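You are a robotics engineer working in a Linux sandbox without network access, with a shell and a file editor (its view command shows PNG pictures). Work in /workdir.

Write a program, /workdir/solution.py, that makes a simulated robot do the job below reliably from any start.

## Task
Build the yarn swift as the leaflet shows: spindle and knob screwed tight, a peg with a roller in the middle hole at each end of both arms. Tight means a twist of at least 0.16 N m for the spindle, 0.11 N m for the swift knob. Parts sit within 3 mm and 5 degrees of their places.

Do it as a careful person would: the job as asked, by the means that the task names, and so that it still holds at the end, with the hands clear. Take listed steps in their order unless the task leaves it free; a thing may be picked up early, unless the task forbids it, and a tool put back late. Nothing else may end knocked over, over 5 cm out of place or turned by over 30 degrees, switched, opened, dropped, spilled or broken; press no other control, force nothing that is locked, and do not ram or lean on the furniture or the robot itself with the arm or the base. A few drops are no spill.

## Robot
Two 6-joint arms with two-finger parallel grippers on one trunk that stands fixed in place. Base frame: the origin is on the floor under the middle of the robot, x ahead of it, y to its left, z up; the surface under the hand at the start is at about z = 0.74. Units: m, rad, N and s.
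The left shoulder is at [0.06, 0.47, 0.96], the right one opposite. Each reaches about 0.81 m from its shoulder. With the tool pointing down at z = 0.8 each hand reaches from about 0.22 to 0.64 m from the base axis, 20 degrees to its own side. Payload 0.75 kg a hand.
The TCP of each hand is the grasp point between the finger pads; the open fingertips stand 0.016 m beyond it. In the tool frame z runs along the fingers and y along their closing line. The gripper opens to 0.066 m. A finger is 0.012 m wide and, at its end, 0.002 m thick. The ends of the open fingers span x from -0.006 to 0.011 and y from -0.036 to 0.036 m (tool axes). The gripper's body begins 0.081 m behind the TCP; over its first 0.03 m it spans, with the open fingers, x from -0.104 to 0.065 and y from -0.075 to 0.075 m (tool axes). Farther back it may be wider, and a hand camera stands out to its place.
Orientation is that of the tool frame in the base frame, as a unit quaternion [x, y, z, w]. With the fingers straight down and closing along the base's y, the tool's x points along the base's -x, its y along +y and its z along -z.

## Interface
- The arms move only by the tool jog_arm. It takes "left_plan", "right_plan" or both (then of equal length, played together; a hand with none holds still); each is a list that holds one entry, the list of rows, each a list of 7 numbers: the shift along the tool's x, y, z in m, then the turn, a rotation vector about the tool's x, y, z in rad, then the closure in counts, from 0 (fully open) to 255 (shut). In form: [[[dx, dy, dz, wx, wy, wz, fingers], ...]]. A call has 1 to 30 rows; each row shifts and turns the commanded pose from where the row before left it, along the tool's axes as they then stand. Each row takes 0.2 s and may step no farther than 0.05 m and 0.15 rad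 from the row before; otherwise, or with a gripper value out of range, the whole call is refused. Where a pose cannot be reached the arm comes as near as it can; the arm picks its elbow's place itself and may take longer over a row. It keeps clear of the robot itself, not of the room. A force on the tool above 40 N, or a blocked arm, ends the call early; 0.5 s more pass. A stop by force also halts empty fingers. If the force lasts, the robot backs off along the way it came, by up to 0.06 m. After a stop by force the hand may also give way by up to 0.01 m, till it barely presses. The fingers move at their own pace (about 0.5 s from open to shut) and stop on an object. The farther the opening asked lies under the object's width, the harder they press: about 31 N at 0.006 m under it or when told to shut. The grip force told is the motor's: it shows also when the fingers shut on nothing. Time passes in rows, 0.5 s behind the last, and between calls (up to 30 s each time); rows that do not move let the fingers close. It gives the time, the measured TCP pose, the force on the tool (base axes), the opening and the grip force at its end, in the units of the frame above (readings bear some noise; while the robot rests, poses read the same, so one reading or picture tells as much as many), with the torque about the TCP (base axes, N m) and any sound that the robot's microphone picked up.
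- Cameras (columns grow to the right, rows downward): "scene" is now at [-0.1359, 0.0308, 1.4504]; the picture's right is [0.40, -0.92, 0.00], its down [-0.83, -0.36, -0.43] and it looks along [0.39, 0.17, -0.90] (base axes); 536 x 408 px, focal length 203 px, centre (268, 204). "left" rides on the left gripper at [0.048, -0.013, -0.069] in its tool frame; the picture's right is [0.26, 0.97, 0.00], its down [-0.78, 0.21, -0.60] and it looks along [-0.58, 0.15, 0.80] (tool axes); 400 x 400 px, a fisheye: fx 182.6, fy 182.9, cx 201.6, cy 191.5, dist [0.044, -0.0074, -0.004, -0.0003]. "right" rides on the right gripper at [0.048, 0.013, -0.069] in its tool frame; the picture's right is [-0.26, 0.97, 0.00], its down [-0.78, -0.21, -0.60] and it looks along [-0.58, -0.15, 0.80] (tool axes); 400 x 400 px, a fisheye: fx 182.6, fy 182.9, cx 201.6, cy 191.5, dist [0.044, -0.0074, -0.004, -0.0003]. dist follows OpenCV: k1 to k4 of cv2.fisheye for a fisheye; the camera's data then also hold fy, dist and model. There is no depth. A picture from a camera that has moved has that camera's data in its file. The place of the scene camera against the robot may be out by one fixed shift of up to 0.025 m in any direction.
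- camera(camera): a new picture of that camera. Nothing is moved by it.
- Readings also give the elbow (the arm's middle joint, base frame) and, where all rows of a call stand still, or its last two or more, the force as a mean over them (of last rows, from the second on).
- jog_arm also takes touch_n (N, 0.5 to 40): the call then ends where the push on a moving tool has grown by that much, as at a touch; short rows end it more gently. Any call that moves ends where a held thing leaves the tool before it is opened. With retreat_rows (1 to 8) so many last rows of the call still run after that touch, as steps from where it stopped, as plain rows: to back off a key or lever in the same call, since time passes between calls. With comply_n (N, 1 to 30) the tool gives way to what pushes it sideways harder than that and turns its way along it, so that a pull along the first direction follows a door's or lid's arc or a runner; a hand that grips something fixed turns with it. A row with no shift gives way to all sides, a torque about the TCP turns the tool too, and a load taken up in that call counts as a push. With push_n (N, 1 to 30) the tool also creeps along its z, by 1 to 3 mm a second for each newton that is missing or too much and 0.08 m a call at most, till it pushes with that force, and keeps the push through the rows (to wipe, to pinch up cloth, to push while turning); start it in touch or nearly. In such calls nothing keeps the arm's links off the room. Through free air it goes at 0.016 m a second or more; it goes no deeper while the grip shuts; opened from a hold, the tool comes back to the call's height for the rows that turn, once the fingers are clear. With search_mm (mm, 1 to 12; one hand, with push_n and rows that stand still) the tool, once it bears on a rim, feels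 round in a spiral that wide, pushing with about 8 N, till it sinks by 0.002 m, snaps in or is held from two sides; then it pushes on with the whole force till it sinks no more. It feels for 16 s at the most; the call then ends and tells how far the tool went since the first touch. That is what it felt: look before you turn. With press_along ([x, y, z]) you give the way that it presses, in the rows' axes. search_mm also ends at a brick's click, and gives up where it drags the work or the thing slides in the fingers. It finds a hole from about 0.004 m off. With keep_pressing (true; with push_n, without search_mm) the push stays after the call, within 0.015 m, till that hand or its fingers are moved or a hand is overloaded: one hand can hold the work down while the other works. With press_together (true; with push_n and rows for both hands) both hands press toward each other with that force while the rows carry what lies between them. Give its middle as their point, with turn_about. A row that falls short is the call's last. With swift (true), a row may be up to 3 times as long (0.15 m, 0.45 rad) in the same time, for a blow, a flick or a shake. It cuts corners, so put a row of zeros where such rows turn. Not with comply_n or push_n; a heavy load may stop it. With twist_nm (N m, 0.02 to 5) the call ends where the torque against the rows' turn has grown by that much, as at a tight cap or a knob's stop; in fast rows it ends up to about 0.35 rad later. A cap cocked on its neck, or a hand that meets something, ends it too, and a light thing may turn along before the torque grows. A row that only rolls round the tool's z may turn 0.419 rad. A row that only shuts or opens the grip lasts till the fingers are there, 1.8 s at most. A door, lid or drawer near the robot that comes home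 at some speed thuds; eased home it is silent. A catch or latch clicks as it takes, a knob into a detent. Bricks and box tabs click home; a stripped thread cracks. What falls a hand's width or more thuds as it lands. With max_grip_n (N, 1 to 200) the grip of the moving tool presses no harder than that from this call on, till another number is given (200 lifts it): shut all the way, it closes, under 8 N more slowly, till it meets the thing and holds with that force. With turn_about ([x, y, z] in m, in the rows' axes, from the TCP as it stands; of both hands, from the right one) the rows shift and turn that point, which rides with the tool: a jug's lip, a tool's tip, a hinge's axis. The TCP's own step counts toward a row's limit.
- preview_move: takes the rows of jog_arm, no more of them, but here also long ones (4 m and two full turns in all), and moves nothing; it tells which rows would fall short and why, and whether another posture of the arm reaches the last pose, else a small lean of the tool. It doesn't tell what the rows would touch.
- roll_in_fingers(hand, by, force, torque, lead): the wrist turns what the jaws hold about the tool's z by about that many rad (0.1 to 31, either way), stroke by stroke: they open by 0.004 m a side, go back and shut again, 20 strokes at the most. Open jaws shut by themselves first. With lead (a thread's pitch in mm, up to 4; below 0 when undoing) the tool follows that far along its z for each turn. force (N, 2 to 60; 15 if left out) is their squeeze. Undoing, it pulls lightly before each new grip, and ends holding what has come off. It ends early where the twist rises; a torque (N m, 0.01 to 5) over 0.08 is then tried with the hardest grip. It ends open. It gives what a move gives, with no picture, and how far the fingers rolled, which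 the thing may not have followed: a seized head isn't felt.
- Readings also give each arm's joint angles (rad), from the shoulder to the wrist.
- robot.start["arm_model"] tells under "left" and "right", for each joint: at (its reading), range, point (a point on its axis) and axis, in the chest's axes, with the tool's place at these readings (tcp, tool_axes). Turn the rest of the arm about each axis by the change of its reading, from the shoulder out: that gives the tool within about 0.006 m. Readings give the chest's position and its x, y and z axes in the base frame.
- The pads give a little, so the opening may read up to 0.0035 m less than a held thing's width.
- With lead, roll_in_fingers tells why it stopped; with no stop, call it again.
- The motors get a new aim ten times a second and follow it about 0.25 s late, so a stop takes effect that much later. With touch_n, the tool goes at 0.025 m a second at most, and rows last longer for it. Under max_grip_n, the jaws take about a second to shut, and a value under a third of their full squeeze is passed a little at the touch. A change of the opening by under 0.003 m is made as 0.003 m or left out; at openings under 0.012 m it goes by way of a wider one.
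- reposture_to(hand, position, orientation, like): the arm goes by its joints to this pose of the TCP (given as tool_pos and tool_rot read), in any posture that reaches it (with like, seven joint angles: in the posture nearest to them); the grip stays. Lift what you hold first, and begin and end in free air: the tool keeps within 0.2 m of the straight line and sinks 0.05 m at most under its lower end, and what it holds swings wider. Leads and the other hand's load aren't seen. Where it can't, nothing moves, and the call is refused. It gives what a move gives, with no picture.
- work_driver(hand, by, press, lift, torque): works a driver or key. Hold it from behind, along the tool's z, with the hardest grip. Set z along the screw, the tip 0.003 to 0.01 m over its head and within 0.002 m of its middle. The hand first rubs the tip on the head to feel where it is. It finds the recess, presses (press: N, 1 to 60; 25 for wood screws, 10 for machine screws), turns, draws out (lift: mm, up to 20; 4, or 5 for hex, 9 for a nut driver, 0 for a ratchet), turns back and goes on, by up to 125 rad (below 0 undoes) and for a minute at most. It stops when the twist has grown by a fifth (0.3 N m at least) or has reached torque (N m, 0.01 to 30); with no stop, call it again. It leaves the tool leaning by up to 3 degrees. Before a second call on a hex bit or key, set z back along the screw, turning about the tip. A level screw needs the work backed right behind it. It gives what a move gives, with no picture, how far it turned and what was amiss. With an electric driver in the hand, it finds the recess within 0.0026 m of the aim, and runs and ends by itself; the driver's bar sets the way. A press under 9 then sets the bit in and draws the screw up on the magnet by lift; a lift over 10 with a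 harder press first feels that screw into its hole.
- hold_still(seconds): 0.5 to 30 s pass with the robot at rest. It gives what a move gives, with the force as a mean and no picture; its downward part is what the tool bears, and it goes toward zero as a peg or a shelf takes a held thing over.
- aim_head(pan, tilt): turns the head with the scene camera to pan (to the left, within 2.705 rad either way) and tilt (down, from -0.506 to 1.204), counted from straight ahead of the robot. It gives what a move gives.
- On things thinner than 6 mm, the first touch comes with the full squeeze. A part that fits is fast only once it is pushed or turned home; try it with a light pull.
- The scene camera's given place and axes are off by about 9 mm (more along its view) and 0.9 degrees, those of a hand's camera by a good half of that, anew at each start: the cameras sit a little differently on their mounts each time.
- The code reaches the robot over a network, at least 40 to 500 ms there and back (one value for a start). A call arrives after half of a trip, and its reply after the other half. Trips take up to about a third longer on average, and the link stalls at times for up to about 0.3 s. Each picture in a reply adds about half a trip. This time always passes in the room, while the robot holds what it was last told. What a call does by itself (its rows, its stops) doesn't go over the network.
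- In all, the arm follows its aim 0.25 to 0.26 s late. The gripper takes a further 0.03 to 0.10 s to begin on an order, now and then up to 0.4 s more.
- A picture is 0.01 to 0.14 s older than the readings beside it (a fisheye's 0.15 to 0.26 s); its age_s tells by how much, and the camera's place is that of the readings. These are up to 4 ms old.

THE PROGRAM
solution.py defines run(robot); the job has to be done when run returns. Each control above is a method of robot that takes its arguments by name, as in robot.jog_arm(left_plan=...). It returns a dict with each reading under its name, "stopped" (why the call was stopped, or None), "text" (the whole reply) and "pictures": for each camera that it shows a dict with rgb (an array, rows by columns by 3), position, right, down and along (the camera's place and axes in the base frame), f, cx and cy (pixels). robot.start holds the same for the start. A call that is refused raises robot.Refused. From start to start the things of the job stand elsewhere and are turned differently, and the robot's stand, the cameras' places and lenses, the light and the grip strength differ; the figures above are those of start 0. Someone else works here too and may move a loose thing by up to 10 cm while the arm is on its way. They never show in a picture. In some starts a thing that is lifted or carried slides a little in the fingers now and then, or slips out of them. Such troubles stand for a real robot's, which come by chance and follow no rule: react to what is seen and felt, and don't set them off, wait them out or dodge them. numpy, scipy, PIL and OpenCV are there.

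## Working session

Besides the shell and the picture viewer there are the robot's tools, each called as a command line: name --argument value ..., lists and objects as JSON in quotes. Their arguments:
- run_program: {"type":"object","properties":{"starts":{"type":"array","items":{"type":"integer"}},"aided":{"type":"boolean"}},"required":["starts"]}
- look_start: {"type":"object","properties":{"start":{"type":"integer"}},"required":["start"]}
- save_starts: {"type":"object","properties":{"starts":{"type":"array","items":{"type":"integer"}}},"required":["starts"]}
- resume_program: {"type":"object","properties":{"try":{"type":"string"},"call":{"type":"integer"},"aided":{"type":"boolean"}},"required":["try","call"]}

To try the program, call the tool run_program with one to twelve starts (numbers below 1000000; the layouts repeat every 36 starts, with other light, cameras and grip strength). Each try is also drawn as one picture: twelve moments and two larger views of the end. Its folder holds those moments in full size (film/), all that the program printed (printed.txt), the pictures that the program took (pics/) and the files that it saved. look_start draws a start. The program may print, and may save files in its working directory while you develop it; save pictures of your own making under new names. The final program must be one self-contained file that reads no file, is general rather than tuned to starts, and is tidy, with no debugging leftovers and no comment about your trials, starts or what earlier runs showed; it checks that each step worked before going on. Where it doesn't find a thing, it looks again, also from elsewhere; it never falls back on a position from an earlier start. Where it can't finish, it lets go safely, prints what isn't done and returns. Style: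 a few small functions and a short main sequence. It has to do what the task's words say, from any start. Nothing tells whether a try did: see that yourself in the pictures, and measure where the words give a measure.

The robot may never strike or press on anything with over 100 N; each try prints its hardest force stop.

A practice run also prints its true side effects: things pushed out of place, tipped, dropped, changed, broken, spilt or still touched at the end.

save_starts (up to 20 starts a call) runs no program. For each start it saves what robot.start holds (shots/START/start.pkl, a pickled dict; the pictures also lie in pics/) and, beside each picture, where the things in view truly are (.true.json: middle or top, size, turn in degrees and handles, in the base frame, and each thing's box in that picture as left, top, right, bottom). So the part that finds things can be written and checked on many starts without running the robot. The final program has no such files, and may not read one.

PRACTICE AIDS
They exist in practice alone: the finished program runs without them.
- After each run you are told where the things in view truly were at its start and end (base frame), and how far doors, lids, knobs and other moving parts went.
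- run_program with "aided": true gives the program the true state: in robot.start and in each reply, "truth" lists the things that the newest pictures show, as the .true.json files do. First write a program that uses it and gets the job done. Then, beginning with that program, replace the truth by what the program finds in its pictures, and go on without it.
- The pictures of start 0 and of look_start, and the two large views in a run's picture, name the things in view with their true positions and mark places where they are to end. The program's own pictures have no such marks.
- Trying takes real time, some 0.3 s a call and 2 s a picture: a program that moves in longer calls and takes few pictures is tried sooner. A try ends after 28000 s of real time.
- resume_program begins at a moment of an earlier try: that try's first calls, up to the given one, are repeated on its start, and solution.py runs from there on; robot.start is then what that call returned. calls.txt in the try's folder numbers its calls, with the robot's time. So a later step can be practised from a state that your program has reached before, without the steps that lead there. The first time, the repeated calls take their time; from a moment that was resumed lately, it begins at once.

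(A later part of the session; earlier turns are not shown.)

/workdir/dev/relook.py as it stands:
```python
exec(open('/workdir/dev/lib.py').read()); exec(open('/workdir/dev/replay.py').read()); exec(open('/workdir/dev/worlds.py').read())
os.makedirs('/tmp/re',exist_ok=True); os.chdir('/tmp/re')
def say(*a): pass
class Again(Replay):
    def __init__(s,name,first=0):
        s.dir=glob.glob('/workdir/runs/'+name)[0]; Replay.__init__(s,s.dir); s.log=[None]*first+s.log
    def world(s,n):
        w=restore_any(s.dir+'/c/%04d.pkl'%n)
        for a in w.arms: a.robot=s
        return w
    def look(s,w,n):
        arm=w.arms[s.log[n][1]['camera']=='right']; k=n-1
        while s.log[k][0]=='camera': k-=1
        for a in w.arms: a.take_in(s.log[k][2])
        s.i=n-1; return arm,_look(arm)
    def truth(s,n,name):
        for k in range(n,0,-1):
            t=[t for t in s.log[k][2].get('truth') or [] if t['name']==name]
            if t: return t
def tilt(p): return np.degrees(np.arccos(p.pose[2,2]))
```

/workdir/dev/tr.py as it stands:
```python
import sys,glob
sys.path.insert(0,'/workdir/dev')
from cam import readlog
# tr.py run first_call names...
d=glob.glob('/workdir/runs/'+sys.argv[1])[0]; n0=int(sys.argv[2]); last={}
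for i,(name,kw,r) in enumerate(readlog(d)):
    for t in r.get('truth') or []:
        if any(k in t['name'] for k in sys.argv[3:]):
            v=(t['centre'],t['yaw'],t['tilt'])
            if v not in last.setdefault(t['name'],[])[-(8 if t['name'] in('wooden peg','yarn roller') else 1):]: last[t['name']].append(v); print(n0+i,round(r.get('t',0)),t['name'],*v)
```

```bash
cd /workdir && cat dev/ov.py dev/raw.py dev/sm.py; cat runs/033_start7/log.txt | cut -c1-150 | grep -v -e SEEN -e wobble | head -40
```

```text
import sys,glob,cv2,numpy as np
# ov.py run cols width n n n ... [crop x0,y0,x1,y1 in source px]
d,cols,w=sys.argv[1],int(sys.argv[2]),int(sys.argv[3]); ims=[]; crop=None
import os; os.path.exists('view/a.png') and os.remove('view/a.png')
d=(glob.glob('runs/'+d) or [d])[0]
for n in sys.argv[4:]:
    if ',' in n: crop=[3*int(x) for x in n.split(',')]; continue
    im=cv2.imread('%s/o/%04d.jpg'%(d,int(n)))
    if crop: im=im[crop[1]:crop[3],crop[0]:crop[2]]
    im=cv2.resize(im,(w,w*im.shape[0]//im.shape[1]),interpolation=cv2.INTER_AREA); cv2.putText(im,n,(4,22),0,.8,(0,255,255),2); ims.append(im)
while len(ims)%cols: ims.append(ims[0]*0)
cv2.imwrite('view/a.png',np.vstack([np.hstack(ims[i:i+cols]) for i in range(0,len(ims),cols)]))
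import sys,glob,cv2,numpy as np,os
sys.path.insert(0,'/workdir/dev')
from cam import readlog
# raw.py run first_call cols width [crop] n ...
os.path.exists('view/a.png') and os.remove('view/a.png')
L=readlog(glob.glob('/workdir/runs/'+sys.argv[1])[0]); n0,cols,w=map(int,sys.argv[2:5]); crop=[0,0,400,400]; ims=[]
for n in sys.argv[5:]:
    if ',' in n: crop=[int(x) for x in n.split(',')]; continue
    p=list(L[int(n)-n0][2]['pictures'].values())[0]; im=cv2.imdecode(p['rgb'],1)[crop[1]:crop[3],crop[0]:crop[2],::-1]
    im=cv2.resize(((im/255.)**float(os.environ.get('G',.7))*255).astype(np.uint8),(w,w*im.shape[0]//im.shape[1]),interpolation=cv2.INTER_CUBIC); cv2.putText(im,n,(4,22),0,.8,(0,255,255),2); ims.append(im)
while len(ims)%cols: ims.append(ims[0]*0)
cv2.imwrite('view/a.png',np.vstack([np.hstack(ims[i:i+cols]) for i in range(0,len(ims),cols)]))
import sys,glob,re
# sm.py RUN [starts]: one compact paragraph per start
run=int(sys.argv[1])
for d in sorted(glob.glob('/workdir/runs/%03d_start*'%run),key=lambda d:int(d.split('start')[-1].split('_')[0])):
    s=d.split('start')[-1]
    if sys.argv[2:] and s not in sys.argv[2:]: continue
    out=[]
    def add(n,x):
        if out and out[-1][1]==x: out[-1][2]+=1
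        else: out.append([n,x,1])
    def sh(t):
        for a,b in (('wooden ',''),('yarn ',''),('swift ',''),('riser ',''),('thrust washer','thrust'),('top ',''),('cross ',''),('the ',''),(' is not where it was thought to be',' lost'),(' cannot be put in place as it is held',' badhold'),('no hand can get ','NOROUTE '),(' to its place','')): t=t.replace(a,b)
        return t
    for l in open(d+'/log.txt'):
        m=re.match(r'\[(\d+) (\d+)\] (\S+) ?(.*)',l)
        if not m: continue
        n,t,k,r=m.groups()
        if k=='STEP': add(n,'|'+r.split()[0].split('_')[-1].upper())
        elif k=='TROUBLE': add(n,'!'+sh(r)[:40])
        elif k=='MISSING': add(n,'miss '+sh(r).replace("'",''))
        elif k=='NOT': add(n,'ns '+sh(r[5:]).split()[0])
        elif k=='sink' and r[0] in '23': add(n,'stir'+r[0])
        elif k=='STROKE':
            b=float(r.split('best')[1].split()[0]); add(n,'s' if b<.1 else 'T%.2f'%b)
        elif k=='PRESSED': add(n,'P'+r.replace('[',' ').split()[2])
        elif k in('FAILED','FINISHED'): add(n,k+' '+sh(r)[:60]+' t=%s'%t)
    print('==',s,' '.join(('%s:'%n if x[0] not in 'sT' or x[:2]=='st' else '')+x+('*%d'%c if c>1 else '') for n,x,c in out)[:int(__import__('os').environ.get('W',1500))])
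[697 1296] in peg   1 -1  13 t1/0/0 tip [ -0.7  -0.  -21.3] f [-0.9 -0.8  2.1]
[698 1298] dip peg   5 -3   4 t5/4/3 tip [  3.3   0.8 -29.2] f [-3.9  0.1  0.3]
[699 1300] push 2.0 peg   5 -3   3 t5/4/4 tip [  3.3   0.8 -30.1] f [-0.7  0.6  3.4]
[700 1301] push 3.5 peg   5 -0   2 t6/5/4 tip [  3.3   0.3 -31.7] f [-0.6  0.4  5.1]
[701 1303] push 5.0 peg   5 -1  -1 t6/5/5 tip [  4.1  -0.2 -34.4] f [ 0.4 -0.7  6.6]
[702 1305] back 13.3 peg   1 -1  13 t2/1/1 tip [  0.2   0.2 -20.5] f [ 3.6  0.8 -0.9]
[704 1308] CALL hold_still {'seconds': 1} None 
[704 1308] OPEN peg   2 -0  11 t3/0/0 tip [  0.7   0.6 -21.6] f [3.2 0.5 0.1]
[706 1312] dip peg   5 -0   2 t7/4/3 tip [  4.3   0.4 -30.5] f [-4.4 -1.9  0.2]
[707 1313] push 2.0 peg   5 -1   0 t7/4/4 tip [  4.4   0.  -31.9] f [-0.1 -0.4  3.8]
[708 1315] push 3.5 peg   5 -0  -2 t7/5/5 tip [  4.3   0.7 -33.7] f [ 1.2 -0.9  6.3]
[709 1316] push 5.0 peg   5 -1  -3 t7/6/5 tip [  4.4  -0.5 -35.3] f [1.2 0.9 8.1]
[710 1318] push 6.5 peg   5 -1  -6 t7/6/6 tip [  3.9  -0.6 -37.8] f [ 1.4 -0.4  9.4]
[711 1319] push 8.0 peg   5 -1  -8 t7/6/6 tip [  4.   -0.6 -40.5] f [-0.  -0.7 12.5]
[712 1321] back 8.4 peg   2 -0   6 t3/0/0 tip [  0.6   0.7 -26. ] f [ 4.2  0.1 -0.4]
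[714 1324] CALL hold_still {'seconds': 1} None 
[714 1324] OPEN peg   1 -0   7 t2/0/0 tip [  1.2   0.4 -27. ] f [5.  1.  0.3]
[716 1328] dip peg   4 -1  -2 t6/4/4 tip [  3.9   0.9 -36.2] f [-3.5 -1.1 -0.4]
[717 1329] push 2.0 peg   4 -1  -3 t6/4/4 tip [  3.8   0.6 -37.7] f [ 1.2 -0.3  4.5]
[718 1331] push 3.5 peg   4 -1  -4 t6/5/4 tip [  3.9  -0.1 -38.5] f [ 0.8 -0.2  5.7]
[719 1332] push 5.0 peg   4 -1  -6 t6/6/5 tip [  4.1   0.  -40.5] f [ 1.2 -0.6  8.4]
[720 1334] push 6.5 peg   4 -1  -8 t6/6/6 tip [  3.9  -0.1 -42.2] f [ 1.   0.1 11.1]
[721 1336] push 8.0 peg   4 -1 -10 t6/6/6 tip [  3.6  -0.5 -43.8] f [ 0.8  1.  10.9]
[722 1337] push 9.5 peg   4 -1 -13 t6/7/6 tip [  3.5  -0.7 -47.2] f [-1.3 -1.4 12.5]
[723 1338] push 11.0 peg   4 -1 -17 t8/7/6 tip [  4.4  -0.9 -51.7] f [ 0.2  0.  13.2]
[724 1341] back -1.6 peg   1 -0  -1 t1/0/0 tip [  0.1   1.  -36.4] f [ 4.5 -0.   0.1]
[726 1344] CALL hold_still {'seconds': 1} None 
[726 1344] OPEN peg   1 -0  -1 t1/0/0 tip [  0.8   1.2 -36.3] f [4.7 0.1 0.2]
```

```bash
cd /workdir && W=150 dev/l 32 7 925 1000 | head -70; python3 dev/tr.py 032_start7 0 roller | awk '$1>=925 && $1<=1010' | head -50
```

```text
[928 1712] PRESSED [0.1 -0. -0.7 1.1 -2.6 0.1] [0, 0, ('woo', [0.319, 0.015, 0.851], 4)]
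[929 1712] CHECKPOINT after fit_pegs
[929 1712] STEP fit_rollers real 2180
[939 1733] TURNED -91.039
[939 1733] route yarn roller 0.006 stop 0 left pitch 0.0
[946 1748] at grasp [0. 0.9 9.1]
[947 1749] at grasp [-1.8 -1.3 3. ]
[948 1750] at grasp [0.3 -0.7 -0.1]
[949 1751] GRIP yarn roller 28.7
[953 1759] LINE UP [3.6 -2.6 101.2 0.1 0.9 0.1]
[955 1763] LINE UP [3.7 -3.3 78.4 -0.3 0.6 -0.1]
[957 1766] LINE UP [0.2 -1.4 72.8 -0.1 -0.1 0.1]
[959 1769] LINE UP [0.5 -0.7 76.9 -0.2 -0.3 0. ]
[961 1773] LINE UP [0.1 -0.4 75.1 -0.1 -0. -0. ]
[962 1775] sink 0 67.082 [-0.1 -0.8 67.1 -0. 0.1 -0.2] [0. -1.2 1.5]
[963 1777] sink 0 59.323 [0.5 -1.9 59.3 -0.3 -0.2 -0.2] [0.9 -3.1 4.7]
[964 1779] sink 0 55.638 [1.3 -2.5 55.7 -0.8 -0.5 0.2] [0. -2.8 7.8]
[965 1780] sink 0 53.856 [1.4 -3.6 53.9 -1.1 -0.6 0.2] [1.5 -3.9 10.4]
[966 1786] sink 1 54.967 [-2. -2.6 55. -0. 0.1 -0.8] [0.3 -2. 6.5]
[967 1792] sink 2 55.082 [-2.8 -1.3 55.1 0.3 -0. -0.6] [-2.4 1.2 4.8]
[968 1798] sink 3 55.488 [-2.9 -1.3 55.5 0.1 0.3 -0.2] [-2. 2. 5.5]
[968 1798] TROUBLE the yarn roller does not go in
[973 1805] LINE UP [3.5 -2.5 106.3 0.3 -0.4 0.7]
[975 1808] LINE UP [-1.3 2.7 81.4 0.3 0.5 0. ]
[977 1812] LINE UP [-0. -0.1 73. 0.1 0.2 -0.1]
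[978 1814] sink 0 63.543 [0.7 -0.3 63.5 -0. -0.1 -0.1] [1.2 -2.1 1.8]
[979 1816] sink 0 57.671 [1.3 -1.3 57.7 -0.5 -0.6 0. ] [2. -1.9 5. ]
[980 1817] sink 0 54.776 [1.2 -2.6 54.8 -1.2 -0.5 0. ] [0.1 -3.8 8.2]
[981 1823] sink 1 55.37 [-1.4 -0.6 55.4 0.4 -0.3 -0.4] [-1.1 1.6 5.7]
[982 1829] sink 2 55.582 [-2.6 -0.5 55.6 0.1 -0.1 -0.5] [-1.9 2.5 5.1]
[983 1834] sink 3 55.234 [-1.7 -2. 55.2 0. -0. -0.6] [0.3 -2.6 5.4]
[983 1834] TROUBLE the yarn roller does not go in
[987 1840] LINE UP [0.6 -1.6 105.8 -0.3 -0.6 0.1]
[989 1843] LINE UP [0.6 -0.4 83.3 -0.4 -0.1 0. ]
[991 1847] LINE UP [-0.4 0.3 73.2 0.3 0. -0.1]
[992 1849] sink 0 63.196 [-0.3 0.6 63.2 0.2 0.2 -0.2] [0.4 -1.5 1.6]
[993 1850] sink 0 54.314 [0.5 0.6 54.3 0.3 0.1 -0.1] [0.8 -0.9 1.4]
[994 1852] sink 0 45.331 [0.9 0.3 45.3 0.3 -0.1 -0.1] [0.1 -0.6 1.9]
[995 1854] sink 0 35.494 [0.1 0.8 35.5 0.2 -0. 0.1] [0.2 -1.1 1.4]
[996 1856] sink 0 27.041 [0.1 0.4 27. -0.1 -0.1 0. ] [1.4 -0.8 1.7]
[997 1857] sink 0 18.207 [-0.6 0.8 18.2 -0. 0.2 -0.1] [0.6 0.4 1.2]
[998 1859] sink 0 9.249 [-0.1 0.5 9.2 0.1 -0.1 -0.1] [0.1 0.4 0.9]
[999 1861] sink 0 -0.323 [-0.6 1. -0.3 0.3 0.1 -0.1] [-0.2 0.5 1.9]
950 1754 yarn roller [0.423, 0.461, 0.798] 23.0 0
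951 0 yarn roller [0.536, 0.133, 0.765] -127.0 0
952 1759 yarn roller [0.323, 0.012, 0.95] -38.0 2
952 1759 yarn roller [0.433, -0.096, 0.765] -88.0 0
952 1759 yarn roller [0.355, -0.106, 0.765] -64.0 0
954 1763 yarn roller [0.323, 0.011, 0.928] -38.0 3
955 0 yarn roller [0.323, 0.011, 0.927] -38.0 3
956 1766 yarn roller [0.319, 0.014, 0.922] -38.0 3
957 0 yarn roller [0.319, 0.013, 0.921] -38.0 3
958 1769 yarn roller [0.319, 0.014, 0.926] -38.0 4
959 0 yarn roller [0.536, 0.133, 0.765] -127.0 0
960 1773 yarn roller [0.319, 0.014, 0.924] -38.0 3
960 1773 yarn roller [0.433, -0.096, 0.765] -88.0 0
960 1773 yarn roller [0.355, -0.106, 0.765] -64.0 0
962 1775 yarn roller [0.319, 0.014, 0.916] -38.0 3
963 1777 yarn roller [0.32, 0.012, 0.908] -38.0 4
964 1779 yarn roller [0.321, 0.011, 0.905] -38.0 4
965 1780 yarn roller [0.321, 0.01, 0.903] -38.0 4
966 1786 yarn roller [0.317, 0.012, 0.904] -38.0 3
967 1792 yarn roller [0.536, 0.133, 0.765] -127.0 0
967 1792 yarn roller [0.317, 0.013, 0.904] -38.0 3
967 1792 yarn roller [0.433, -0.096, 0.765] -88.0 0
967 1792 yarn roller [0.355, -0.106, 0.765] -64.0 0
968 1798 yarn roller [0.316, 0.013, 0.904] -38.0 3
970 1802 yarn roller [0.316, 0.014, 0.943] -38.0 3
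972 1805 yarn roller [0.32, 0.015, 0.956] -23.0 3
973 0 yarn roller [0.321, 0.013, 0.956] -23.0 3
974 1808 yarn roller [0.317, 0.018, 0.931] -23.0 3
975 0 yarn roller [0.536, 0.133, 0.765] -127.0 0
976 1812 yarn roller [0.318, 0.015, 0.922] -23.0 3
976 1812 yarn roller [0.433, -0.096, 0.765] -88.0 0
976 1812 yarn roller [0.355, -0.106, 0.765] -64.0 0
978 1814 yarn roller [0.319, 0.015, 0.913] -23.0 3
979 1816 yarn roller [0.32, 0.014, 0.907] -23.0 4
980 1817 yarn roller [0.319, 0.012, 0.904] -23.0 4
981 1823 yarn roller [0.317, 0.015, 0.905] -24.0 3
982 1829 yarn roller [0.316, 0.015, 0.905] -24.0 3
983 1834 yarn roller [0.536, 0.133, 0.765] -127.0 0
983 1834 yarn roller [0.316, 0.014, 0.905] -24.0 3
983 1834 yarn roller [0.433, -0.096, 0.765] -88.0 0
983 1834 yarn roller [0.355, -0.106, 0.765] -64.0 0
985 1838 yarn roller [0.317, 0.013, 0.945] -24.0 3
986 1840 yarn roller [0.318, 0.014, 0.955] -38.0 3
987 0 yarn roller [0.319, 0.014, 0.955] -38.0 3
988 1843 yarn roller [0.319, 0.015, 0.932] -38.0 3
990 1847 yarn roller [0.318, 0.015, 0.922] -39.0 3
991 0 yarn roller [0.536, 0.133, 0.765] -127.0 0
991 0 yarn roller [0.318, 0.016, 0.922] -39.0 3
991 0 yarn roller [0.433, -0.096, 0.765] -88.0 0
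991 0 yarn roller [0.355, -0.106, 0.765] -64.0 0
```

```bash
cd /workdir && python3 dev/ov.py '032_start7' 3 520 120,110,290,280 953 955 961 977 987 991
```

```text
(no output)
```

View /workdir/view/a.png

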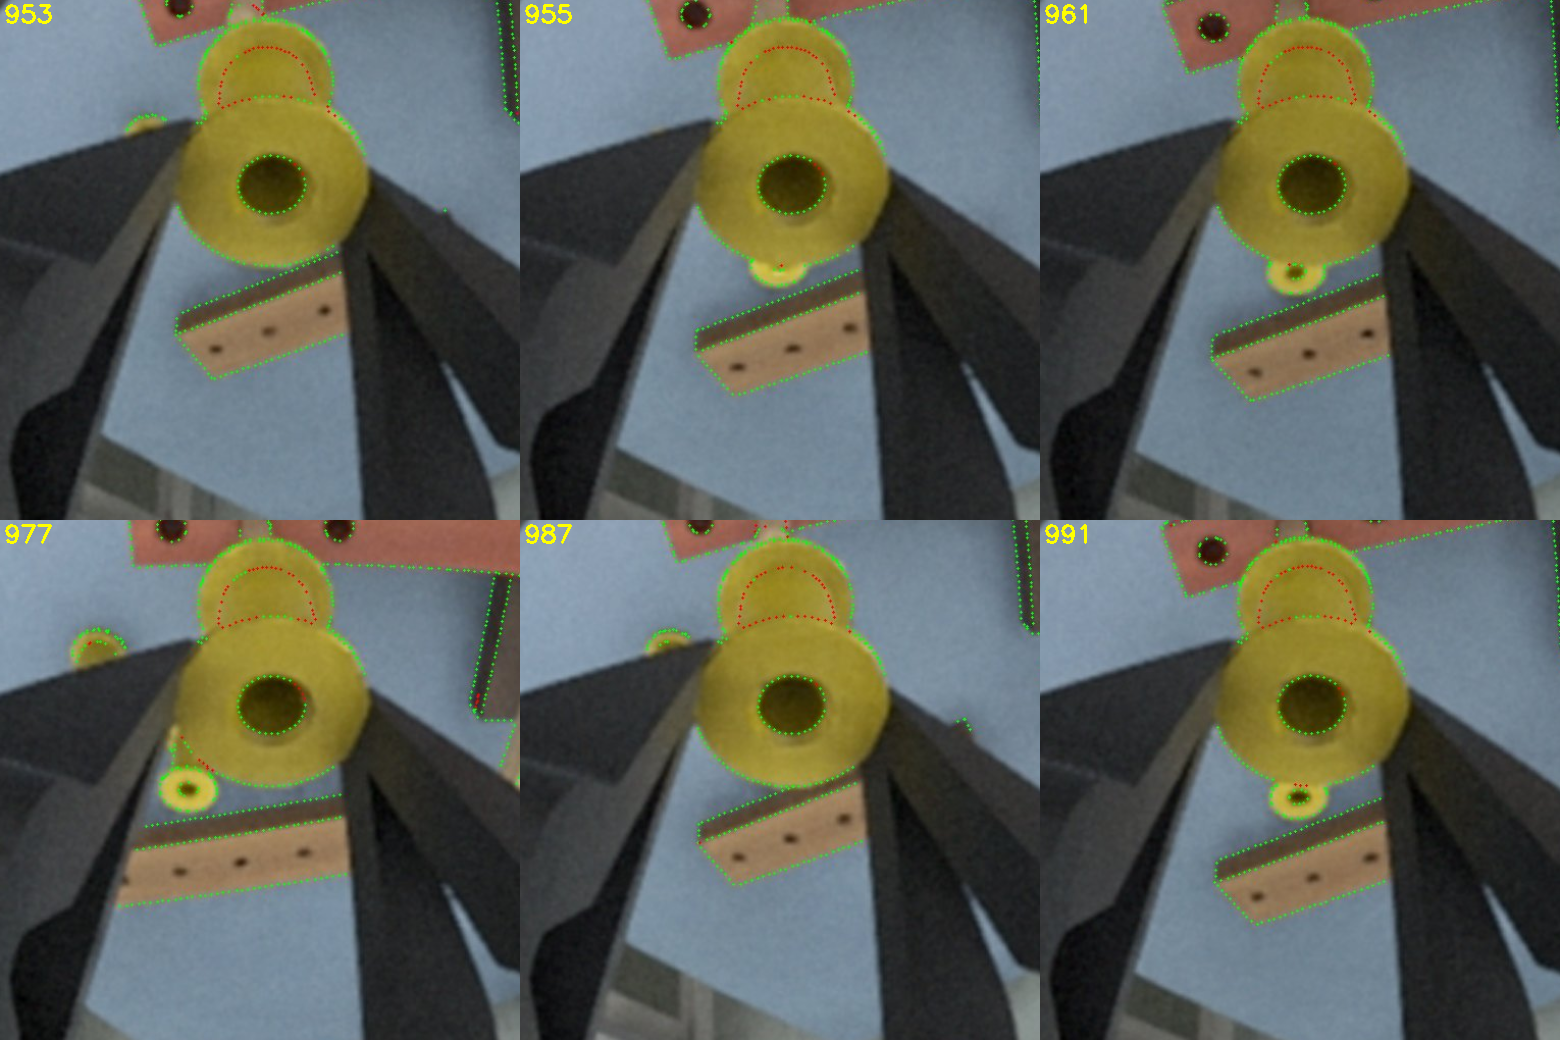

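```bash
cd /workdir && cat dev/lib.py dev/replay.py dev/worlds.py | head -60; python3 dev/bias.py 032_start0 032_start1 032_start7 032_start9 2>&1 | sed 's/  */ /g' | sort -k3,4 | cut -c1-150
```

```text
import os; os.environ['OPENBLAS_NUM_THREADS']='1'
import glob,sys
sys.path.insert(0,'/workdir/dev')
from cam import readlog
for f in sorted(glob.glob('/workdir/src/*.py'))+['/workdir/dev/harness.py']: exec(compile(open(f).read(),f,'exec'))
os.path.exists('/workdir/view/a.png') and os.remove('/workdir/view/a.png')
class Replay:
    def __init__(s,d):
        s.log=readlog(d); s.start=s.log[0][2]; s.i=0
    def reply(s,i):
        r=dict(s.log[i][2])
        if s.log[i][0]=='camera':
            c=s.log[i][1]['camera']; p=dict(r['pictures'][c]); p['rgb']=DEV.rgb=cv2.imdecode(p['rgb'],1); r['pictures']={c:p}; DEV.pic=i
        DEV.n=i
        return r
    def camera(s,camera):
        s.i=next(i for i in range(s.i+1,len(s.log)) if s.log[i][0]=='camera' and s.log[i][1]['camera']==camera); return s.reply(s.i)
    def jog_arm(s,**kw):
        return s.reply(next(i for i in range(s.i+1,len(s.log)) if s.log[i][0]=='camera')-1)
def survey_views(d):
    r=Replay(d); world=World(); L,R=Arm(world,r,'left'),Arm(world,r,'right')
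    for A in (R,L): A.find_camera()
    def views():
        for i in range(r.i+1,len(r.log)):
            n,kw,rep=r.log[i]
            if n=='camera' and kw['camera']!='scene':
                A=L if kw['camera']=='left' else R
                for B in (L,R): B.take_in(r.log[i-1][2])
                yield i,A
    return world,views()
ALLT=pickle.load(open('/workdir/dev/allt.pkl','rb'))
def truth_world(s):
    global start_number
    r=Replay('/workdir/runs/030_start108'); world=World(); L,R=Arm(world,r,'left'),Arm(world,r,'right')
    start_number=lambda:s; from_truth(world); return world
def get_world(s):
    if s<12 and s not in(0,): return restore_any('/tmp/w%d.pkl'%(108+s))
    return truth_world(s)
def restore_any(path):
    u=Unpick(open(path,'rb')); u.robot=None; return u.load()
start0 110 cross foot l pitch 0 err [ 1.4 1.5 -1. ] tilt 0.2 blind 2.3 true 3 drift [ 0.9 0.7 -0.2 -2. -0.5 -0.1]
start1 105 cross foot l pitch 11 err [0.8 0.9 0.1] tilt 0.6 blind 1.3 true 2 drift [ 2.4 -0.2 -0. 0.7 -0.5 -0.1]
start7 90 cross foot l pitch 0 err [-0.7 0.3 -0.3] tilt 0.1 blind 0.6 true 1 drift [-0.7 0.1 1.4 -0.7 -0. 0.2]
start9 106 cross foot l pitch 6 err [ 1.7 0. -0.9] tilt 0.3 blind 4.2 true 1 drift [ 2.6 -0.4 -1.7 2.3 3.7 0.5]
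start9 121 cross foot l pitch 3 err [ 1.4 0.1 -0.3] tilt 0.0 blind 7.9 true 2 drift [ 3.1 -0.5 -2.8 2.9 7.4 0.4]
start9 165 cross foot l pitch 11 err [ 2.5 -1.1 -1.3] tilt 0.3 blind 1.6 true 1 drift [ 1.8 -0.4 0. 1.7 -0.5 0.7]
start9 180 cross foot l pitch 7 err [ 2.5 -0.5 -1.6] tilt 0.4 blind 3.9 true 1 drift [ 2.4 -0.5 -1.3 2.4 3.1 0.4]
start9 196 cross foot l pitch 3 err [-1.7 -0.4 0.3] tilt 0.3 blind 7.6 true 2 drift [ 0.6 -0.4 -2.8 1.6 7.2 0.1]
start9 89 cross foot l pitch 10 err [ 2. 0.8 -1.9] tilt 0.1 blind 1.4 true 1 drift [ 2. -0.3 -0.2 1.3 -0.1 0.2]
start0 384 pale arm l pitch 1 err [ 0.4 -0.4 0.9] tilt 0.2 blind 1.7 true 2 drift [-1.2 0. -0.9 -1.5 -0.3 -0.3]
start1 682 pale arm l pitch 1 err [-0.3 -0.2 0.4] tilt 0.3 blind 0.6 true 0 drift [-0.6 0. -0.5 -0. -0.8 -0.1]
start7 382 pale arm l pitch -7 err [ 0. -0.2 0.4] tilt 0.4 blind 2.7 true 0 drift [ 1. -0. 2. -0.8 -2.9 0.2]
start9 628 pale arm l pitch 2 err [ 1.2 -0.4 0.7] tilt 0.2 blind 0.9 true 0 drift [ 0.2 0. 0.1 0. -1.1 -0.3]
start0 412 red arm l pitch 10 err [ 1.5 -0.2 0.3] tilt 1.3 blind 1.5 true 2 drift [ 0.6 0.4 0.3 -1.7 -0.8 -0. ]
start1 717 red arm l pitch 10 err [ 0.6 -0.6 2.5] tilt 0.1 blind 2.2 true 2 drift [ 1.2 -0.9 -1.7 2.2 -0.3 -0.1]
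start1 735 red arm l pitch -1 err [-0.9 -0.5 1.1] tilt 0.3 blind 10.5 true 3 drift [ 0.8 -0.6 -2.1 2.3 9.9 0.3]
start1 760 red arm l pitch -18 err [ 0.3 -1. 1.1] tilt 0.3 blind 27.6 true 3 drift [ 1.7 -0.7 -4. 2.7 27.8 -0.1]
start7 413 red arm l pitch 9 err [ 1.3 -0.1 0.4] tilt 0.3 blind 0.8 true 1 drift [ 1.7 -0. -0.3 -0.7 0.5 0. ]
start9 659 red arm l pitch 10 err [ 2. -0.1 -0.4] tilt 0.7 blind 1.3 true 1 drift [ 0.8 -0.5 0.3 1.9 -0.8 -0.3]
start0 317 riser sleeve l pitch 7 err [-0.9 1. -1.2] tilt 0.2 blind 3.5 true 3 drift [-1.1 0.4 1.3 0.3 3.6 0. ]
start1 569 riser sleeve l pitch -3 err [-1.4 0.1 -0.8] tilt 0.7 blind 3.0 true 3 drift [-0.9 0.2 1.6 0.5 2.2 -0.1]
start7 295 riser sleeve l pitch -17 err [-1. 0. -0.8] tilt 0.4 blind 2.0 true 2 drift [ 0.6 0.3 0.7 0.3 1.7 -0.1]
start9 490 riser sleeve l pitch -11 err [-0.7 0.3 -1. ] tilt 0.4 blind 0.9 true 1 drift [-0.3 0.2 1.4 0.6 1.1 -0.1]
start1 158 spindle l pitch 44 err [1.1 0.3 1.9] tilt 0.1 blind 1.4 true 1 drift [ 0.1 0.4 1.5 -0.1 1.4 0. ]
start7 121 spindle l pitch -46 err [-0.6 0.3 2. ] tilt 0.3 blind 0.7 true 0 drift [-2.2 0.3 1.9 -0.1 0.5 0.1]
start9 227 spindle l pitch -46 err [ 1.1 -0.1 1.2] tilt 0.3 blind 0.9 true 1 drift [-1.6 0.3 1.6 -0. 0.9 0.1]
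start0 145 spindle r pitch -55 err [-1.6 0.5 1.7] tilt 0.6 blind 0.9 true 1 drift [-1.1 -0.7 1.7 0.6 -0.3 -1.4]
start7 469 swift knob r pitch 35 err [ 0.5 -0.8 -1.3] tilt 0.6 blind 0.1 true 0 drift [ 0.2 -0.1 -0.4 0.2 0.6 0.3]
start9 720 swift knob l pitch 1 err [ 0.1 0.9 -0.6] tilt 0.1 blind 1.6 true 1 drift [-1.5 0.5 0.4 1.5 -0.7 0.2]
start0 354 thrust washer l pitch 16 err [-1.2 0.2 1.3] tilt 0.2 blind 0.9 true 1 drift [ 0.5 0. -0.2 -0.5 -0.6 -0.3]
start1 601 thrust washer l pitch -28 err [-0.7 0.4 0.9] tilt 0.2 blind 0.3 true 1 drift [-0.4 0.3 0.4 0. 0.1 -0. ]
start7 329 thrust washer l pitch -15 err [0.5 0.7 0.1] tilt 0.1 blind 0.9 true 1 drift [-4.8 0.3 1. 0.4 0.7 -0.2]
start9 548 thrust washer l pitch 6 err [-0. 1.1 -1. ] tilt 0.3 blind 6.0 true 6 drift [-0.4 -0.1 1.1 -0.9 -6.3 -0. ]
start0 440 top washer l pitch 12 err [ 0.1 1.2 -0.7] tilt 0.9 blind 1.5 true 2 drift [-0.6 0.3 0.4 0.1 -2.4 0. ]
start1 794 top washer l pitch -2 err [-1. 0.5 0.6] tilt 0.2 blind 2.2 true 2 drift [-0.6 0.3 0.5 0.6 2.2 -0. ]
start7 441 top washer l pitch -0 err [-0.3 1. -1.4] tilt 0.1 blind 0.7 true 1 drift [-0.1 0.3 1.5 0.1 0.7 -0. ]
start9 690 top washer l pitch 1 err [ 0.2 0.8 -1.1] tilt 1.0 blind 0.9 true 1 drift [-0.1 0.3 1.1 0.2 -1.8 0.1]
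start0 730 wooden peg r pitch -27 err [-2.4 0.5 -2. ] tilt 0.7 blind 1.1 true 1 drift [-1.5 -0.4 2.9 0.1 -0.9 -0.3]
start0 796 wooden peg r pitch -20 err [-2.1 -0.9 -2.2] tilt 1.3 blind 1.1 true 1 drift [-1.2 -0.3 0.9 -0.1 -0. 0. ]
start0 877 wooden peg r pitch -20 err [-1. -1. 0.8] tilt 0.9 blind 0.9 true 1 drift [-0.3 -0.2 1. 0.1 -0.5 -0. ]
start0 963 wooden peg r pitch -14 err [ 1.2 0.3 -0.3] tilt 0.6 blind 1.2 true 2 drift [-0.4 -0. -1.2 0.1 -1.5 -0.1]
start1 1159 wooden peg r pitch -21 err [-2.8 -0.5 -0.2] tilt 1.1 blind 1.4 true 1 drift [-2.6 -0.1 0.7 -0. 1.1 -0. ]
start1 1463 wooden peg r pitch -10 err [-0. 0.6 3.1] tilt 1.1 blind 1.3 true 2 drift [-1.3 0.3 -1.8 0.2 -0. 0. ]
start7 695 wooden peg r pitch -19 err [-0.6 0.6 -1.9] tilt 0.8 blind 1.2 true 1 drift [-1.8 -0.1 2.2 -0.1 -0.4 0.2]
start7 762 wooden peg r pitch -11 err [-1.7 -2.2 0.1] tilt 0.4 blind 1.3 true 2 drift [-1.3 -0.1 0.8 -0.2 1. -0.3]
start7 836 wooden peg r pitch -12 err [-1.4 -1.1 -0.1] tilt 1.0 blind 1.8 true 2 drift [-0.6 -0.1 2. -0. 1.2 -0. ]
start7 895 wooden peg r pitch -10 err [-0.3 -0.8 2.6] tilt 0.9 blind 1.2 true 1 drift [-0.8 0.1 -1. -0.1 -0.9 -0.4]
start9 1062 wooden peg r pitch -10 err [0.4 1.7 0.2] tilt 2.1 blind 1.6 true 2 drift [ 1.6 0.5 -1. 0.5 -1.1 -0.1]
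start9 1171 wooden peg r pitch -10 err [-1.9 -0.2 -3.1] tilt 2.3 blind 2.3 true 2 drift [-0.8 -0.6 3.7 -0.1 -0.5 -0.1]
start9 1234 wooden peg l pitch 2 err [ 11.9 -1.7 -20.9] tilt 0.4 blind 11.7 true 20 drift [ 15. -0.4 8.8 -2.3 -11.3 -2.5]
start9 998 wooden peg r pitch -12 err [-3.2 -1. -2.4] tilt 1.0 blind 2.6 true 3 drift [-1.7 -0.8 2.9 -0.3 1.6 0.7]
start0 1033 yarn roller r pitch -9 err [1.7 2.5 3. ] tilt 3.1 blind 3.0 true 3 drift [ 0.2 0.1 -1.6 -0.1 -1.1 -0. ]
start7 961 yarn roller l pitch -1 err [0.5 0.4 1.2] tilt 3.5 blind 3.4 true 3 drift [ 0.8 -0.1 -0. 0. -0.4 0.2]
start7 977 yarn roller l pitch -2 err [-0.1 1.4 0.2] tilt 3.3 blind 3.0 true 3 drift [ 0.7 -0.1 -0. 0.1 -0.5 0.3]
start7 991 yarn roller l pitch -1 err [-0.1 0.6 0.4] tilt 3.3 blind 3.3 true 3 drift [ 0.8 -0.2 -0.1 0.1 -0.3 0.3]
```

```bash
cd /workdir && python3 dev/ov.py '032_start9' 1 800 60,0,340,300 89 && cp view/a.png /tmp/a1.png && python3 dev/raw.py 032_start9 0 1 800 60,0,340,300 89 && python3 -c "
import cv2,numpy as np
cv2.imwrite('view/a.png',np.hstack([cv2.imread('/tmp/a1.png'),cv2.imread('view/a.png')]))"
```

```text
(no output)
```

View /workdir/view/a.png

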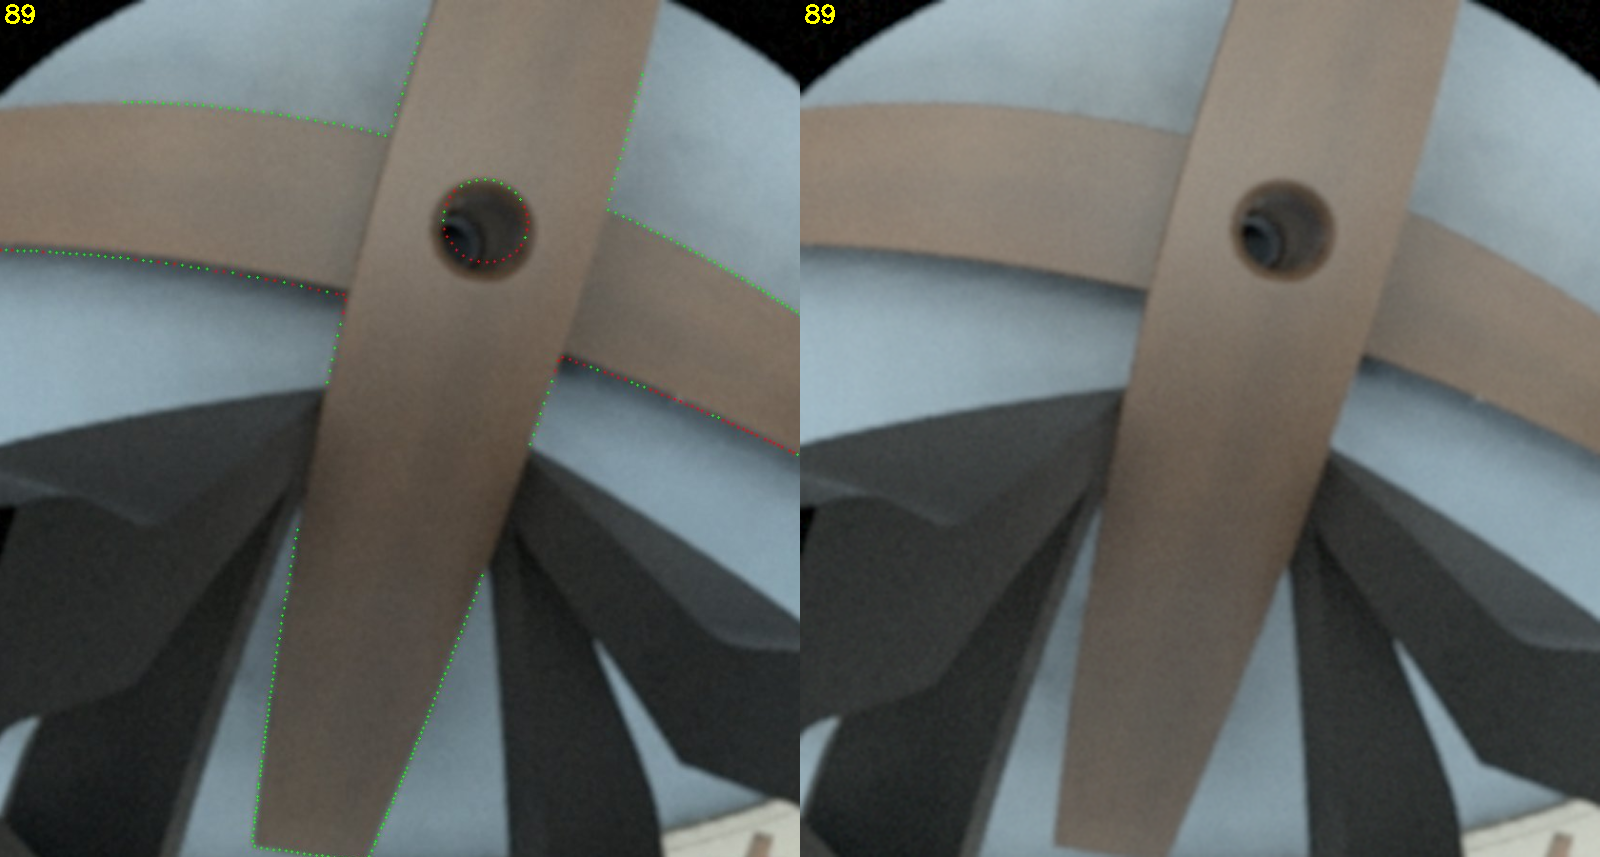

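```bash
cd /workdir && cat > /tmp/m.py <<'E'
import cv2,numpy as np,sys
ims=[]
w=int(sys.argv[2])
for a in sys.argv[3:]:
    s,n,x,y,h=a.split(':'); x,y,h=int(x),int(y),int(h)
    d='/tmp/re' if s=='re' else 'runs/%03d_start%s'%(int(s.split('_')[0]),s.split('_')[1])
    im=cv2.imread('%s/o/%04d.jpg'%(d,int(n)))[3*(y-h):3*(y+h),3*(x-h):3*(x+h)]
    im=cv2.resize(im,(w,w),interpolation=cv2.INTER_CUBIC); cv2.putText(im,s+' '+n,(4,18),0,.6,(0,255,255),2); ims.append(im)
c=int(sys.argv[1])
while len(ims)%c: ims.append(ims[0]*0)
cv2.imwrite('view/a.png',np.vstack([np.hstack(ims[i:i+c]) for i in range(0,len(ims),c)]))
E
cp /tmp/m.py dev/m.py; python3 dev/m.py 4 390 32_0:110:228:85:45 32_1:105:228:85:45 32_7:90:228:85:45 32_0:384:220:100:45 32_9:628:220:100:45 32_0:412:228:85:45 32_7:413:228:85:45 32_9:659:228:85:45 32_0:317:205:165:50 32_7:329:205:165:60 32_7:441:205:165:50 32_9:720:205:165:60
```

```text
(no output)
```

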